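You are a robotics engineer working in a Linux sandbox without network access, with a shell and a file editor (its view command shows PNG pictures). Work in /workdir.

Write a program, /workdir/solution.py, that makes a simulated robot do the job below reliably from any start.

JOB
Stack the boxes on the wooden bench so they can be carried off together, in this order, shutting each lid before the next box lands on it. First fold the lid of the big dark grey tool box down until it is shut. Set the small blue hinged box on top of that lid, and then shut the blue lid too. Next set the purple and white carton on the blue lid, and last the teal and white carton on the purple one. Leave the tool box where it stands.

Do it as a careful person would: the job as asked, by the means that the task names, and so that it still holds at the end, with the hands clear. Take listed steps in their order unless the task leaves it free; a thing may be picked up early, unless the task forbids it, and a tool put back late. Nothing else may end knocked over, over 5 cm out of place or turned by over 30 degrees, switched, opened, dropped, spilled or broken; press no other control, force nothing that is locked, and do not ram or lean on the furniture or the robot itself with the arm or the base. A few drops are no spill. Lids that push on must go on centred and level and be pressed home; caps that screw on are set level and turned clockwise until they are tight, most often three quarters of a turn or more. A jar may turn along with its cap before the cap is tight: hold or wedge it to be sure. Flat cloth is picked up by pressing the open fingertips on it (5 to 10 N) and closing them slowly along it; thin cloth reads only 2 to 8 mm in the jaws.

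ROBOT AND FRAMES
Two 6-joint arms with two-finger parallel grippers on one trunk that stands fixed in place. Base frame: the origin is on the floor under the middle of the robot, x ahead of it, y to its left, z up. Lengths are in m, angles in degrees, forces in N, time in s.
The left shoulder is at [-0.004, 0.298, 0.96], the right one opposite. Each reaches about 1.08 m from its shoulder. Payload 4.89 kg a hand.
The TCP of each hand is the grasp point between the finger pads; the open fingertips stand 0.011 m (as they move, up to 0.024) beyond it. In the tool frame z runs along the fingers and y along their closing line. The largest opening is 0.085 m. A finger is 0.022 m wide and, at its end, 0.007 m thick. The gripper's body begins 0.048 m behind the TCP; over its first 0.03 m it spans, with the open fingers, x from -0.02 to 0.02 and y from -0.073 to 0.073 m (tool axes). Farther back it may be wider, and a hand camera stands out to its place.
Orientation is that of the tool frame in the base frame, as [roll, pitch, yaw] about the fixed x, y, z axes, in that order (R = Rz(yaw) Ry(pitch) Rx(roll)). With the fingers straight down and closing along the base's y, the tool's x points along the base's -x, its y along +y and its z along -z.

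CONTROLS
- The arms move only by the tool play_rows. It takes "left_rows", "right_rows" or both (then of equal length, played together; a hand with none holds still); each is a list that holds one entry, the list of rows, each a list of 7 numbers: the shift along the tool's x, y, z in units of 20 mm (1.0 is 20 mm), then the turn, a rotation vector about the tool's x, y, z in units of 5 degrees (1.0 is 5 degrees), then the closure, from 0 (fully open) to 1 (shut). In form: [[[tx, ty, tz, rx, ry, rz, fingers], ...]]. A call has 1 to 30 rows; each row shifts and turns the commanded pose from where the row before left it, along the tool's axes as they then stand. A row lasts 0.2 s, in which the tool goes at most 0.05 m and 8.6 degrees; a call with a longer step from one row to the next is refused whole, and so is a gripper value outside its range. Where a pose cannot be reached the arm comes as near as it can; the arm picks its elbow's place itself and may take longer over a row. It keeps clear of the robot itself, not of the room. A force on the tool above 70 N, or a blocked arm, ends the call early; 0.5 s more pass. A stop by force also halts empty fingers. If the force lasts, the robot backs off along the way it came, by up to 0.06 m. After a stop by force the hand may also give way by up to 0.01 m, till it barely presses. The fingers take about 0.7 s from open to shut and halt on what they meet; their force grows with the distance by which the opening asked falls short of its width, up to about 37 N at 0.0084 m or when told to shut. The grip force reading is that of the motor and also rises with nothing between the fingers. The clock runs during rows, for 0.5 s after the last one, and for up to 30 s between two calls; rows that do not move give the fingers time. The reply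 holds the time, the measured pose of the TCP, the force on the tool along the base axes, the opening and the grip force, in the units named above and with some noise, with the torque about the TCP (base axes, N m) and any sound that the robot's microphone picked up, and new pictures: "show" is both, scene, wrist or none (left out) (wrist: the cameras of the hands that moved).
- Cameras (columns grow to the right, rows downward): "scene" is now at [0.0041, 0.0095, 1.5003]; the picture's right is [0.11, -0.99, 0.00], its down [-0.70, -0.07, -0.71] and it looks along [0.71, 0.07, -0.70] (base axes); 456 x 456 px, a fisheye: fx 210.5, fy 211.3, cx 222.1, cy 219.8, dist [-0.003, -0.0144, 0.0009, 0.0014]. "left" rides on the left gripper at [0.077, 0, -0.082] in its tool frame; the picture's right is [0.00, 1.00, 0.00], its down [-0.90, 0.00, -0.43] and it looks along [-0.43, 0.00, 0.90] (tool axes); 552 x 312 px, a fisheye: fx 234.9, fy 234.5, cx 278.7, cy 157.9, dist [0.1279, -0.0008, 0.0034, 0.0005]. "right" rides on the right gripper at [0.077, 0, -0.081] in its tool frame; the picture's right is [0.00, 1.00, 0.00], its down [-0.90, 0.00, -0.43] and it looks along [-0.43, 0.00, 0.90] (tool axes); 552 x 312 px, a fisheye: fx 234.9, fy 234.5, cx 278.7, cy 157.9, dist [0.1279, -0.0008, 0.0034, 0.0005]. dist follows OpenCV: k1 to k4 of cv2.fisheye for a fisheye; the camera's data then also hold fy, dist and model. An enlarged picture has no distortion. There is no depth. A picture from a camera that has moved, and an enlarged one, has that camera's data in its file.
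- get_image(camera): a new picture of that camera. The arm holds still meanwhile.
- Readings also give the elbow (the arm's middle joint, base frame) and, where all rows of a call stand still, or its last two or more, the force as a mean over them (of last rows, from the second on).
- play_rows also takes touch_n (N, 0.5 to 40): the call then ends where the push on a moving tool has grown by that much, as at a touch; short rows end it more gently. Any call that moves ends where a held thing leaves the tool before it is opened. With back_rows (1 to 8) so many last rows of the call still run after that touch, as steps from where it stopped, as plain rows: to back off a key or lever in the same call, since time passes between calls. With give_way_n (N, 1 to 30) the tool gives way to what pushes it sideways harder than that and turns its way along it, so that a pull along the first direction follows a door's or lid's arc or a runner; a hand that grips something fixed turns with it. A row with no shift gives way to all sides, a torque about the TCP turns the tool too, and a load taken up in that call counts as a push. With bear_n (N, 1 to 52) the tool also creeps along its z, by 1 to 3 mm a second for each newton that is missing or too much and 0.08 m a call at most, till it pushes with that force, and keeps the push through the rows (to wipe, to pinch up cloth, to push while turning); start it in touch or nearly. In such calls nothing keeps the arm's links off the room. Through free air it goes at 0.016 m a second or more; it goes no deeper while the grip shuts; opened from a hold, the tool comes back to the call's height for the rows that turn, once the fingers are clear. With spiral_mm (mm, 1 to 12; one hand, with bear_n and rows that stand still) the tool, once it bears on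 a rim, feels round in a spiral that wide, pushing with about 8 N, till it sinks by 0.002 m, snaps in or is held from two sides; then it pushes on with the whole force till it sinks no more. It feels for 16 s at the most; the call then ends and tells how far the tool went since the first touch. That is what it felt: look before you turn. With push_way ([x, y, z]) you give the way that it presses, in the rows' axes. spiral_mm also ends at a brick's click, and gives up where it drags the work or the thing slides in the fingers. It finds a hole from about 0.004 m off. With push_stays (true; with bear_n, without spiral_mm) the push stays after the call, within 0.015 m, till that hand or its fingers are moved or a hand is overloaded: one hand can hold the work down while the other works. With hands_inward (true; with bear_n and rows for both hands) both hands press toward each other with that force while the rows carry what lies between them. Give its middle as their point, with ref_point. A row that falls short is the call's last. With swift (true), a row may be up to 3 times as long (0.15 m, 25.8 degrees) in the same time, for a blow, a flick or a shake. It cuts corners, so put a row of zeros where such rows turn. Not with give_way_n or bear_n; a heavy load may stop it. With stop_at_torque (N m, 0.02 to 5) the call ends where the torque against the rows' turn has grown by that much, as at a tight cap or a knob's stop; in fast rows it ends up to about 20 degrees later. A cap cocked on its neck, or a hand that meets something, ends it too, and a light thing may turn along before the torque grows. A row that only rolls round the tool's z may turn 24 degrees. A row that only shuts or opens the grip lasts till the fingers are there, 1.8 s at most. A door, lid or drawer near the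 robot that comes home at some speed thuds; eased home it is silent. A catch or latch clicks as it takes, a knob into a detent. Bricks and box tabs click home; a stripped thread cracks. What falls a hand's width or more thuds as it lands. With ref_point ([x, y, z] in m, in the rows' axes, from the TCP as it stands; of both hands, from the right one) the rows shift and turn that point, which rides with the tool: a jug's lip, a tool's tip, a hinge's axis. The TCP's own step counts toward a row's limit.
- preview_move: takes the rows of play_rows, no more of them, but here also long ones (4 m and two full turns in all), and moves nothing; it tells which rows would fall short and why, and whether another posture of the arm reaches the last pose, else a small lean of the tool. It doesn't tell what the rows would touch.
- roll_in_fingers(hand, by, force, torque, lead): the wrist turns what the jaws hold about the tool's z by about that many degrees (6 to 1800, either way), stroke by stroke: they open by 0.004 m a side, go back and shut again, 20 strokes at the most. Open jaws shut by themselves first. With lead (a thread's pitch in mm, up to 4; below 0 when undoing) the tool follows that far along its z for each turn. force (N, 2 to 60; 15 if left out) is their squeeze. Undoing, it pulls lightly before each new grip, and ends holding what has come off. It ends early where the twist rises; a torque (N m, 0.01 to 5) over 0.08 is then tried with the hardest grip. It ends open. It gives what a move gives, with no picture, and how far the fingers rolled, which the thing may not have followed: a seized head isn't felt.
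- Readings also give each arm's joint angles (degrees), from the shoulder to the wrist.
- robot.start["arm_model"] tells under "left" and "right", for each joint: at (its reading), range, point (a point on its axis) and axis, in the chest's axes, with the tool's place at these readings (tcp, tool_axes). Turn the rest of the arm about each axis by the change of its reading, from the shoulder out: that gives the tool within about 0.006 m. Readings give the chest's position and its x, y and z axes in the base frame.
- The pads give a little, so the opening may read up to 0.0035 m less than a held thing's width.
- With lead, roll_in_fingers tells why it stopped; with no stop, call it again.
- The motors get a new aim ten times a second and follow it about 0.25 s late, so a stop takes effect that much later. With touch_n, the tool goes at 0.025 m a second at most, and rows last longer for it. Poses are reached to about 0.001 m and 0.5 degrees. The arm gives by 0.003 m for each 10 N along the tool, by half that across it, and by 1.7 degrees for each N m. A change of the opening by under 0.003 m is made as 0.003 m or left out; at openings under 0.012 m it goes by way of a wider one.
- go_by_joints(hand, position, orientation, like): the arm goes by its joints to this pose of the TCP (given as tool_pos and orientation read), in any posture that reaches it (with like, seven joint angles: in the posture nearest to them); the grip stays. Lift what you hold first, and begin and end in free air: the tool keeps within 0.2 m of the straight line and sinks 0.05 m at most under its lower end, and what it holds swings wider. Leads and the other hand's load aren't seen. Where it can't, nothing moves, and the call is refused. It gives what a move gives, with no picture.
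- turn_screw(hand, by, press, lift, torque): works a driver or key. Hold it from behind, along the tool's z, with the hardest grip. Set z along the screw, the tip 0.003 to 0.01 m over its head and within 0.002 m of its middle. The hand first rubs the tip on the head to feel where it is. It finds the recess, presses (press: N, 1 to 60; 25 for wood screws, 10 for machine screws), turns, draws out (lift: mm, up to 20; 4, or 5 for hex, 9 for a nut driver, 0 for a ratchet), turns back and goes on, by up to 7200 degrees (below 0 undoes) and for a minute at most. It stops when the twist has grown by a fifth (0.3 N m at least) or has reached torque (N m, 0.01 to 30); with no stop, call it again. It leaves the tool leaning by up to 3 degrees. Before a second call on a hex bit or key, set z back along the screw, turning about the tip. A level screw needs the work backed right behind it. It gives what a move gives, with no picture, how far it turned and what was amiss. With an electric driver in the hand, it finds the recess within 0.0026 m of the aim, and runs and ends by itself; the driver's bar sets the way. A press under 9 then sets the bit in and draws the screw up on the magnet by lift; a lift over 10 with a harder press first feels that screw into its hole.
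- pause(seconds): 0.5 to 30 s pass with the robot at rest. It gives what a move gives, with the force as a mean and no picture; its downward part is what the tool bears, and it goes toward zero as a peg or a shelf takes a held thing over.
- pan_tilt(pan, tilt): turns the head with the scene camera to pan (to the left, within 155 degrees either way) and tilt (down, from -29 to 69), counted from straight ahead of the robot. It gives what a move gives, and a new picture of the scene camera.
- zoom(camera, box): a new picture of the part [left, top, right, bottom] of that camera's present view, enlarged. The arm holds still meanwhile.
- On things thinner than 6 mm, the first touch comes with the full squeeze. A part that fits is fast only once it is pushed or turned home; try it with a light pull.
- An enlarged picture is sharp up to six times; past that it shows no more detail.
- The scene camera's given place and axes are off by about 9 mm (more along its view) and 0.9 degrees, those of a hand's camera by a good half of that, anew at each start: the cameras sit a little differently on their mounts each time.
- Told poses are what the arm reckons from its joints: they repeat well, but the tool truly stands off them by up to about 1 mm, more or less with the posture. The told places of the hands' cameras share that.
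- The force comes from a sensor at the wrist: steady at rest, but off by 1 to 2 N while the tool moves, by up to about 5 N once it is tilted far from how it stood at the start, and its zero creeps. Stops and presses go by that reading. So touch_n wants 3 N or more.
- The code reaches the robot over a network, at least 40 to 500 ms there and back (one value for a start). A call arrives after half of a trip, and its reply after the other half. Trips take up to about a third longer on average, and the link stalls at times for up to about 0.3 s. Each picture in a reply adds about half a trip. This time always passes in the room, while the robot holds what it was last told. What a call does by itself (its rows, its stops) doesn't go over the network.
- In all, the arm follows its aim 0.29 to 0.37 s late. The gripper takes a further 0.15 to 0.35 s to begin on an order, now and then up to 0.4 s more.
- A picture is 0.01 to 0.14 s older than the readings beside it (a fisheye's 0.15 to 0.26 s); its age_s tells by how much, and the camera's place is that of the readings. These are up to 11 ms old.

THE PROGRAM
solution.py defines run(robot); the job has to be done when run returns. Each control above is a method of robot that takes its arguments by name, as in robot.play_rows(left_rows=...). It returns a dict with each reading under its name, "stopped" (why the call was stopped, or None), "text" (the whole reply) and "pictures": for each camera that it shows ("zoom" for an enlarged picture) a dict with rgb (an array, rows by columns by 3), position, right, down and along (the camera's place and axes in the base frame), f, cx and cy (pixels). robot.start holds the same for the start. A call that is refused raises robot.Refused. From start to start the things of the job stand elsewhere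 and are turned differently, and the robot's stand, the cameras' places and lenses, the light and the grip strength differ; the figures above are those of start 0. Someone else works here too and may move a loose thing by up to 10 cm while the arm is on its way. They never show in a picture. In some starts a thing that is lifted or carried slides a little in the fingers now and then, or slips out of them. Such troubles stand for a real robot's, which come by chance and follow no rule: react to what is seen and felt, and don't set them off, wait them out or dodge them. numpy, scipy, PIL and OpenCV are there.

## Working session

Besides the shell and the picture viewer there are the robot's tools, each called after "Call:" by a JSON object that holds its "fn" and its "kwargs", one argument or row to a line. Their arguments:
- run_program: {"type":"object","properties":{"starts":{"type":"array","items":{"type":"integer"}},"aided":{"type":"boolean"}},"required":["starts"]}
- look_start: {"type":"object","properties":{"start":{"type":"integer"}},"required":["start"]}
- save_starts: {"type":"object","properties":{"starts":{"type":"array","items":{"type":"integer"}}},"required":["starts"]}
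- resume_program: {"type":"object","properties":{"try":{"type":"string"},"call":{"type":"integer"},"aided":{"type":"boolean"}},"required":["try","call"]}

Start 0 reads:
time: 0.0
left_tool_pos: [0.3732, 0.104, 1.3662]
left_orientation: [-179.9, 0.0, 180.0]
left_ft_force: [0.0, 0.0, 0.0]
left_ft_torque: [0.0, 0.0, 0.0]
left_grip_width: 0.085
left_grasp_force: 0.0
left_joint angles: [27.7, 0.2, 0.0, 55.1, 55.4, 90.0, 27.7]
left_elbow: [0.0581, 0.413, 1.3851]
right_tool_pos: [0.3565, -0.1536, 1.3648]
right_orientation: [180.0, -0.1, 179.9]
right_ft_force: [0.0, 0.0, 0.0]
right_ft_torque: [0.0, 0.0, 0.0]
right_grip_width: 0.085
right_grasp_force: 0.1
right_joint angles: [22.3, -6.2, 0.0, 61.3, 55.0, 90.0, 22.4]
right_elbow: [0.015, -0.4311, 1.3829]
chest position: [0.0001, 0.0001, 0.96]
chest axes: [[1.0, 0.0, 0.0], [0.0, 1.0, 0.0], [0.0, 0.0, 1.0]]
head pan, tilt: [6.0, 44.8]
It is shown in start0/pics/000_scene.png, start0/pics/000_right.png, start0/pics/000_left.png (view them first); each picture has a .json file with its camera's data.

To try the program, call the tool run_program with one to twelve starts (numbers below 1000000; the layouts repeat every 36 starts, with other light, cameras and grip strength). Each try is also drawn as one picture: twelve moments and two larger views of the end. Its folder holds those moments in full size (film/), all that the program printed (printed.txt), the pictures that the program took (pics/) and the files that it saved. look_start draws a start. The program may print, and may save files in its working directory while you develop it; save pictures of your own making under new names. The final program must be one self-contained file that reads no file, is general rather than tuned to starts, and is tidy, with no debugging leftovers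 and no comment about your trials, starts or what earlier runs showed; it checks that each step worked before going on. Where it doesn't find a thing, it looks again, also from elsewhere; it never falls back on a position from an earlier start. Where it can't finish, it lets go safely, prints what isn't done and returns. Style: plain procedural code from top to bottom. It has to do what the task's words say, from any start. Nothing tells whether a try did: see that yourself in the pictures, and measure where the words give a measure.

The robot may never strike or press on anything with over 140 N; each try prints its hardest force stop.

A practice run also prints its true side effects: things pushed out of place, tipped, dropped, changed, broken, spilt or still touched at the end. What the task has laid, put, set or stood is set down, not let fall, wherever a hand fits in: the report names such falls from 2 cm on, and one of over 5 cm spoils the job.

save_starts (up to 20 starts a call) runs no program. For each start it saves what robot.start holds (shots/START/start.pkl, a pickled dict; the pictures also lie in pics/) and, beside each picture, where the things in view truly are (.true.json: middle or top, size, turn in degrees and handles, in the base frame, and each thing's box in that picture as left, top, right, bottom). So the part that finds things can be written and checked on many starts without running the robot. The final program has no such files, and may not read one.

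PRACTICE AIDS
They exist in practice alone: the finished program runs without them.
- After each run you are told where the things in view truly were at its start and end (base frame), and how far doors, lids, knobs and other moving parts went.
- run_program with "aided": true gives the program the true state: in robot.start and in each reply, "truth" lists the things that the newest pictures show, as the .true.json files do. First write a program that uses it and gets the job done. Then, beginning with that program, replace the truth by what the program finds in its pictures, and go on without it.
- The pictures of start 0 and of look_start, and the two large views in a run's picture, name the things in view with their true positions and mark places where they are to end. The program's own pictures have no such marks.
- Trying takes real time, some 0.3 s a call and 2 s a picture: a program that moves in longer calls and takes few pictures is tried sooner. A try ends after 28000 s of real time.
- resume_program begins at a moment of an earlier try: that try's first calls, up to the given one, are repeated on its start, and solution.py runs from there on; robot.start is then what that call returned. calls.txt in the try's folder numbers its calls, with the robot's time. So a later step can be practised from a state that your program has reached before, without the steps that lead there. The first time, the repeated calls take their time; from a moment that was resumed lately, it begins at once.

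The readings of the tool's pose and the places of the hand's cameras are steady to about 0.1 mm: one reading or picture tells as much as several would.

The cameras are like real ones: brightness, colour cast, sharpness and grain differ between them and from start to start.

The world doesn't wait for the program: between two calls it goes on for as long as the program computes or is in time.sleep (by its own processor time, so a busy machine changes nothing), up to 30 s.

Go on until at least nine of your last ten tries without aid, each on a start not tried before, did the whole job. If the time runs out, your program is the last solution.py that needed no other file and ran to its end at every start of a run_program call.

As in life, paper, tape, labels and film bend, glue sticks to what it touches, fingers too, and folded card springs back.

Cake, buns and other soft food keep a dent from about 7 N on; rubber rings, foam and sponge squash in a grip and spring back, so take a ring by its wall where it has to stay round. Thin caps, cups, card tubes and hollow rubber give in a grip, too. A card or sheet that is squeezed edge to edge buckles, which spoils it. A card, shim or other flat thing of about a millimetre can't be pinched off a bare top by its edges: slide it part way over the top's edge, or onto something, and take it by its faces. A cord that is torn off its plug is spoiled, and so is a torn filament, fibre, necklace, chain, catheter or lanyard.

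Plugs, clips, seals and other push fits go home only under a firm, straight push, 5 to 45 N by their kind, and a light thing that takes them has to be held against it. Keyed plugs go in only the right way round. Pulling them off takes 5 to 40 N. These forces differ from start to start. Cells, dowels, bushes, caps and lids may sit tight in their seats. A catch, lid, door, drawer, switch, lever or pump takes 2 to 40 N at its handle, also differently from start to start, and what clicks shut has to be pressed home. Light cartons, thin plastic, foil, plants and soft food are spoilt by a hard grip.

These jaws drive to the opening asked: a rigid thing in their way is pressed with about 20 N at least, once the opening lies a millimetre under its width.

```bash
cd /workdir && ls -laR . | head -50 && cat start0/pics/*.json && nproc && free -g && python3 -c "import cv2, scipy, numpy; print(cv2.__version__, scipy.__version__, numpy.__version__)"
```

```text
.:
total 16
drwxr-xr-x  4 agent agent 4096 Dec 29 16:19 .
drwxr-xr-x 22 root  root  4096 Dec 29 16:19 ..
drwxr-xr-x  2 agent agent 4096 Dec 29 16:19 pics
drwxr-xr-x  3 agent agent 4096 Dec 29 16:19 start0

./pics:
total 8
drwxr-xr-x 2 agent agent 4096 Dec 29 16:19 .
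drwxr-xr-x 4 agent agent 4096 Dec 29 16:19 ..

./start0:
total 12
drwxr-xr-x 3 agent agent 4096 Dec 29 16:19 .
drwxr-xr-x 4 agent agent 4096 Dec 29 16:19 ..
drwxr-xr-x 2 agent agent 4096 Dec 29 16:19 pics

./start0/pics:
total 760
drwxr-xr-x 2 agent agent   4096 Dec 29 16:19 .
drwxr-xr-x 3 agent agent   4096 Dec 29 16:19 ..
-rw-r--r-- 1 agent agent    272 Jan  1  1970 000_left.json
-rw-r--r-- 1 agent agent 224368 Jan  1  1970 000_left.png
-rw-r--r-- 1 agent agent    273 Jan  1  1970 000_right.json
-rw-r--r-- 1 agent agent 231471 Jan  1  1970 000_right.png
-rw-r--r-- 1 agent agent    274 Jan  1  1970 000_scene.json
-rw-r--r-- 1 agent agent 295537 Jan  1  1970 000_scene.png
{"position": [0.297, 0.1042, 1.4478], "right": [0.0008, 1.0, -0.0007], "down": [0.9024, -0.0004, 0.4309], "along": [0.4309, -0.0009, -0.9024], "f": 234.9, "cx": 278.7, "cy": 157.9, "fy": 234.5, "dist": [0.1279, -0.0008, 0.0034, 0.0005], "model": "fisheye", "age_s": 0.184}{"position": [0.2787, -0.1534, 1.4473], "right": [0.0018, 1.0, 0.0001], "down": [0.9032, -0.0017, 0.4292], "along": [0.4292, -0.0007, -0.9032], "f": 234.9, "cx": 278.7, "cy": 157.9, "fy": 234.5, "dist": [0.1279, -0.0008, 0.0034, 0.0005], "model": "fisheye", "age_s": 0.191}{"position": [0.0041, 0.0095, 1.5003], "right": [0.1053, -0.9944, 0.0], "down": [-0.7008, -0.0742, -0.7095], "along": [0.7055, 0.0747, -0.7048], "f": 210.5, "cx": 222.1, "cy": 219.8, "fy": 211.3, "dist": [-0.003, -0.0144, 0.0009, 0.0014], "model": "fisheye", "age_s": 0.175}2
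               total        used        free      shared  buff/cache   available
Mem:               3           0           3           0           0           3
Swap:              0           0           0
4.12.0 1.16.1 2.3.5
```

View /workdir/start0/pics/000_scene.png

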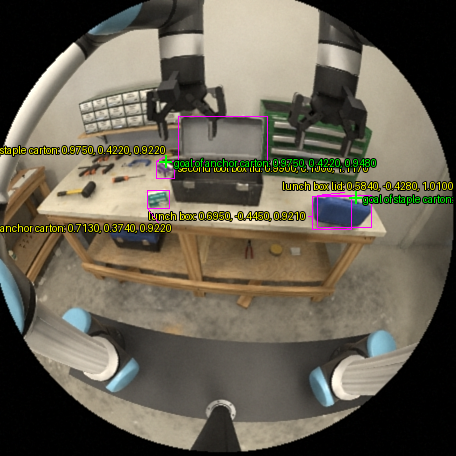

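View /workdir/start0/pics/000_right.png

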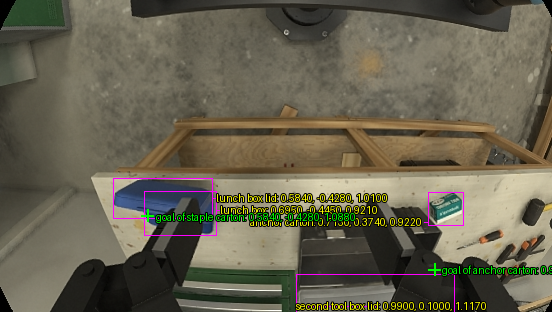

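View /workdir/start0/pics/000_left.png

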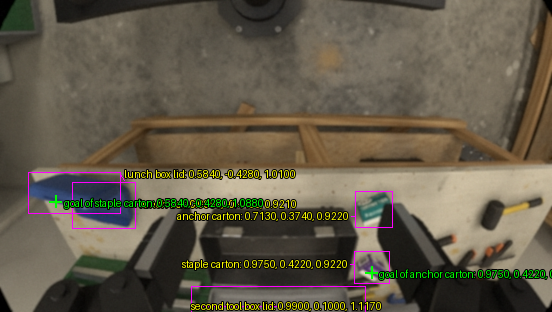

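Call:
{"fn": "save_starts", "kwargs": {
  "starts": [0,1,2,3,4,5,6,7,8,9,10,11,12,13,14,15,16,17,18,19]
}}

```text
shots/0: start.pkl, pics/000_scene.true.json, pics/000_right.true.json, pics/000_left.true.json
shots/1: start.pkl, pics/000_scene.true.json, pics/000_right.true.json, pics/000_left.true.json
shots/2: start.pkl, pics/000_scene.true.json, pics/000_right.true.json, pics/000_left.true.json
shots/3: start.pkl, pics/000_scene.true.json, pics/000_right.true.json, pics/000_left.true.json
shots/4: start.pkl, pics/000_scene.true.json, pics/000_right.true.json, pics/000_left.true.json
shots/5: start.pkl, pics/000_scene.true.json, pics/000_right.true.json, pics/000_left.true.json
shots/6: start.pkl, pics/000_scene.true.json, pics/000_right.true.json, pics/000_left.true.json
shots/7: start.pkl, pics/000_scene.true.json, pics/000_right.true.json, pics/000_left.true.json
shots/8: start.pkl, pics/000_scene.true.json, pics/000_right.true.json, pics/000_left.true.json
shots/9: start.pkl, pics/000_scene.true.json, pics/000_right.true.json, pics/000_left.true.json
shots/10: start.pkl, pics/000_scene.true.json, pics/000_right.true.json, pics/000_left.true.json
shots/11: start.pkl, pics/000_scene.true.json, pics/000_right.true.json, pics/000_left.true.json
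shots/12: start.pkl, pics/000_scene.true.json, pics/000_right.true.json, pics/000_left.true.json
shots/13: start.pkl, pics/000_scene.true.json, pics/000_right.true.json, pics/000_left.true.json
shots/14: start.pkl, pics/000_scene.true.json, pics/000_right.true.json, pics/000_left.true.json
shots/15: start.pkl, pics/000_scene.true.json, pics/000_right.true.json, pics/000_left.true.json
shots/16: start.pkl, pics/000_scene.true.json, pics/000_right.true.json, pics/000_left.true.json
shots/17: start.pkl, pics/000_scene.true.json, pics/000_right.true.json, pics/000_left.true.json
shots/18: start.pkl, pics/000_scene.true.json, pics/000_right.true.json, pics/000_left.true.json
shots/19: start.pkl, pics/000_scene.true.json, pics/000_right.true.json, pics/000_left.true.json
```

Call:
{"fn": "save_starts", "kwargs": {
  "starts": [20,21,22,23,24,25,26,27,28,29,30,31,32,33,34,35]
}}

```text
shots/20: start.pkl, pics/000_scene.true.json, pics/000_right.true.json, pics/000_left.true.json
shots/21: start.pkl, pics/000_scene.true.json, pics/000_right.true.json, pics/000_left.true.json
shots/22: start.pkl, pics/000_scene.true.json, pics/000_right.true.json, pics/000_left.true.json
shots/23: start.pkl, pics/000_scene.true.json, pics/000_right.true.json, pics/000_left.true.json
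shots/24: start.pkl, pics/000_scene.true.json, pics/000_right.true.json, pics/000_left.true.json
shots/25: start.pkl, pics/000_scene.true.json, pics/000_right.true.json, pics/000_left.true.json
shots/26: start.pkl, pics/000_scene.true.json, pics/000_right.true.json, pics/000_left.true.json
shots/27: start.pkl, pics/000_scene.true.json, pics/000_right.true.json, pics/000_left.true.json
shots/28: start.pkl, pics/000_scene.true.json, pics/000_right.true.json, pics/000_left.true.json
shots/29: start.pkl, pics/000_scene.true.json, pics/000_right.true.json, pics/000_left.true.json
shots/30: start.pkl, pics/000_scene.true.json, pics/000_right.true.json, pics/000_left.true.json
shots/31: start.pkl, pics/000_scene.true.json, pics/000_right.true.json, pics/000_left.true.json
shots/32: start.pkl, pics/000_scene.true.json, pics/000_right.true.json, pics/000_left.true.json
shots/33: start.pkl, pics/000_scene.true.json, pics/000_right.true.json, pics/000_left.true.json
shots/34: start.pkl, pics/000_scene.true.json, pics/000_right.true.json, pics/000_left.true.json
shots/35: start.pkl, pics/000_scene.true.json, pics/000_right.true.json, pics/000_left.true.json
```

```bash
cd /workdir && ls shots/0 shots/0/pics; cat shots/0/pics/000_scene.true.json; echo; cat shots/0/pics/000_left.true.json; python3 -c "
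import pickle
d=pickle.load(open('shots/0/start.pkl','rb'))
for k,v in d.items():
    if k=='pictures':
        for c,p in v.items(): print(c,{a:(b if a!='rgb' else b.shape) for a,b in p.items()})
    else: print(k,repr(v))
"
```

```text
shots/0:
pics
start.pkl

shots/0/pics:
000_left.json
000_left.png
000_left.true.json
000_right.json
000_right.png
000_right.true.json
000_scene.json
000_scene.png
000_scene.true.json
{"time_s": 0.0, "things": [{"name": "second tool box lid", "centre": [0.99, 0.1, 1.117], "handles": [[0.982, 0.1, 1.229]], "moves": "turns", "axis": [0.0, 1.0, 0.0], "pivot": [0.921, 0.1, 1.024], "now": 105.0, "shut_open": [0.0, 105.0], "box": [178, 116, 267, 161]}, {"name": "lunch box", "centre": [0.695, -0.445, 0.921], "size": [0.21, 0.138, 0.043], "yaw": 81.0, "tilt": 0, "foot_top_z": [0.9, 0.943], "box": [312, 196, 351, 229]}, {"name": "lunch box lid", "centre": [0.584, -0.428, 1.01], "handles": [[0.583, -0.428, 1.081]], "moves": "turns", "axis": [-0.15, -0.99, 0.0], "pivot": [0.625, -0.434, 0.944], "now": 105.0, "shut_open": [0.0, 105.0], "box": [317, 195, 371, 227]}, {"name": "staple carton", "centre": [0.975, 0.422, 0.922], "size": [0.09, 0.06, 0.045], "yaw": 49.0, "tilt": 0, "foot_top_z": [0.9, 0.945], "box": [156, 161, 174, 178]}, {"name": "anchor carton", "centre": [0.713, 0.374, 0.922], "size": [0.09, 0.06, 0.045], "yaw": 113.0, "tilt": 0, "foot_top_z": [0.9, 0.945], "box": [147, 190, 169, 208]}]}
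{"time_s": 0.0, "things": [{"name": "second tool box lid", "centre": [0.99, 0.1, 1.117], "handles": [[0.982, 0.1, 1.229]], "moves": "turns", "axis": [0.0, 1.0, 0.0], "pivot": [0.921, 0.1, 1.024], "now": 105.0, "shut_open": [0.0, 105.0], "box": [191, 286, 365, 364]}, {"name": "lunch box", "centre": [0.695, -0.445, 0.921], "size": [0.21, 0.138, 0.043], "yaw": 81.0, "tilt": 0, "foot_top_z": [0.9, 0.943], "box": [72, 182, 135, 228]}, {"name": "lunch box lid", "centre": [0.584, -0.428, 1.01], "handles": [[0.583, -0.428, 1.081]], "moves": "turns", "axis": [-0.15, -0.99, 0.0], "pivot": [0.625, -0.434, 0.944], "now": 105.0, "shut_open": [0.0, 105.0], "box": [28, 172, 120, 213]}, {"name": "staple carton", "centre": [0.975, 0.422, 0.922], "size": [0.09, 0.06, 0.045], "yaw": 49.0, "tilt": 0, "foot_top_z": [0.9, 0.945], "box": [354, 251, 389, 283]}, {"name": "anchor carton", "centre": [0.713, 0.374, 0.922], "size": [0.09, 0.06, 0.045], "yaw": 113.0, "tilt": 0, "foot_top_z": [0.9, 0.945], "box": [355, 191, 392, 227]}]}stopped None
text 'time: 0.0\nleft_tool_pos: [0.3732, 0.104, 1.3662]\nleft_orientation: [-179.9, 0.0, 180.0]\nleft_ft_force: [0.0, 0.0, 0.0]\nleft_ft_torque: [0.0, 0.0, 0.0]\nleft_grip_width: 0.085\nleft_grasp_force: 0.0\nleft_joint angles: [27.7, 0.2, 0.0, 55.1, 55.4, 90.0, 27.7]\nleft_elbow: [0.0581, 0.413, 1.3851]\nright_tool_pos: [0.3565, -0.1536, 1.3648]\nright_orientation: [180.0, -0.1, 179.9]\nright_ft_force: [0.0, 0.0, 0.0]\nright_ft_torque: [0.0, 0.0, 0.0]\nright_grip_width: 0.085\nright_grasp_force: 0.1\nright_joint angles: [22.3, -6.2, 0.0, 61.3, 55.0, 90.0, 22.4]\nright_elbow: [0.015, -0.4311, 1.3829]\nchest position: [0.0001, 0.0001, 0.96]\nchest axes: [[1.0, 0.0, 0.0], [0.0, 1.0, 0.0], [0.0, 0.0, 1.0]]\nhead pan, tilt: [6.0, 44.8]'
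time 0.0
left_tool_pos [0.3732, 0.104, 1.3662]
left_orientation [-179.9, 0.0, 180.0]
left_ft_force [0.0, 0.0, 0.0]
left_ft_torque [0.0, 0.0, 0.0]
left_grip_width 0.085
left_grasp_force 0.0
left_joint angles [27.7, 0.2, 0.0, 55.1, 55.4, 90.0, 27.7]
left_elbow [0.0581, 0.413, 1.3851]
right_tool_pos [0.3565, -0.1536, 1.3648]
right_orientation [180.0, -0.1, 179.9]
right_ft_force [0.0, 0.0, 0.0]
right_ft_torque [0.0, 0.0, 0.0]
right_grip_width 0.085
right_grasp_force 0.1
right_joint angles [22.3, -6.2, 0.0, 61.3, 55.0, 90.0, 22.4]
right_elbow [0.015, -0.4311, 1.3829]
chest position [0.0001, 0.0001, 0.96]
chest axes [[1.0, 0.0, 0.0], [0.0, 1.0, 0.0], [0.0, 0.0, 1.0]]
head pan, tilt [6.0, 44.8]
scene {'position': array([0.0041, 0.0095, 1.5003]), 'right': array([ 0.1053, -0.9944,  0.    ]), 'down': array([-0.7008, -0.0742, -0.7095]), 'along': array([ 0.7055,  0.0747, -0.7048]), 'f': 210.5, 'cx': 222.1, 'cy': 219.8, 'fy': 211.3, 'dist': array([-0.003 , -0.0144,  0.0009,  0.0014]), 'model': 'fisheye', 'age_s': 0.175, 'rgb': (456, 456, 3)}
right {'position': array([ 0.2787, -0.1534,  1.4473]), 'right': array([1.8e-03, 1.0e+00, 1.0e-04]), 'down': array([ 0.9032, -0.0017,  0.4292]), 'along': array([ 4.292e-01, -7.000e-04, -9.032e-01]), 'f': 234.9, 'cx': 278.7, 'cy': 157.9, 'fy': 234.5, 'dist': array([ 0.1279, -0.0008,  0.0034,  0.0005]), 'model': 'fisheye', 'age_s': 0.191, 'rgb': (312, 552, 3)}
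left {'position': array([0.297 , 0.1042, 1.4478]), 'right': array([ 8.e-04,  1.e+00, -7.e-04]), 'down': array([ 9.024e-01, -4.000e-04,  4.309e-01]), 'along': array([ 4.309e-01, -9.000e-04, -9.024e-01]), 'f': 234.9, 'cx': 278.7, 'cy': 157.9, 'fy': 234.5, 'dist': array([ 0.1279, -0.0008,  0.0034,  0.0005]), 'model': 'fisheye', 'age_s': 0.184, 'rgb': (312, 552, 3)}
arm_model {'left': {'at': [27.71, 0.22, 0.0, 55.11, 55.39, 89.97, 27.7], 'range': [[-170.0, 170.0], [-95.0, 112.0], [0.0, 0.0], [2.0, 164.0], [-66.0, 273.0], [-170.0, 170.0], [-175.0, 175.0]], 'point': [[0.06, 0.42, 0.0], [-0.0042, 0.2978, 0.0], [-0.0042, 0.2978, 0.0], [0.0582, 0.413, 0.425], [0.3437, 0.2631, 0.648], [0.2846, 0.1507, 0.648], [0.3732, 0.1041, 0.5481]], 'axis': [[0.0, 0.0, -1.0], [0.4649, 0.8853, 0.0], [0.0, 0.0, 0.0], [0.4649, 0.8853, 0.0], [-0.4649, -0.8853, 0.0], [0.8853, -0.4649, 0.001], [-0.0007, 0.0009, 1.0]], 'slides': [False, False, False, False, False, False, False], 'tcp': [0.3733, 0.104, 0.406], 'tool_axes': [[-1.0, 0.0002, -0.0007], [0.0002, 1.0, -0.0009], [0.0007, -0.0009, -1.0]]}, 'right': {'at': [22.3, -6.18, 0.0, 61.27, 55.03, 89.98, 22.36], 'range': [[-170.0, 170.0], [-95.0, 112.0], [0.0, 0.0], [2.0, 164.0], [-66.0, 273.0], [-170.0, 170.0], [-175.0, 175.0]], 'point': [[0.06, -0.42, 0.0], [0.0076, -0.2923, 0.0], [0.0076, -0.2923, 0.0], [0.015, -0.4309, 0.4225], [0.3124, -0.3089, 0.6469], [0.2642, -0.1914, 0.6469], [0.3566, -0.1535, 0.5468]], 'axis': [[0.0, 0.0, 1.0], [-0.3794, 0.9252, 0.0], [0.0, 0.0, 0.0], [-0.3794, 0.9252, 0.0], [0.3794, -0.9252, 0.0], [-0.9252, -0.3794, 0.0011], [-0.0012, -0.0001, -1.0]], 'slides': [False, False, False, False, False, False, False], 'tcp': [0.3565, -0.1535, 0.4047], 'tool_axes': [[-1.0, 0.001, 0.0012], [0.001, 1.0, -0.0001], [-0.0012, -0.0001, -1.0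]]}}
```

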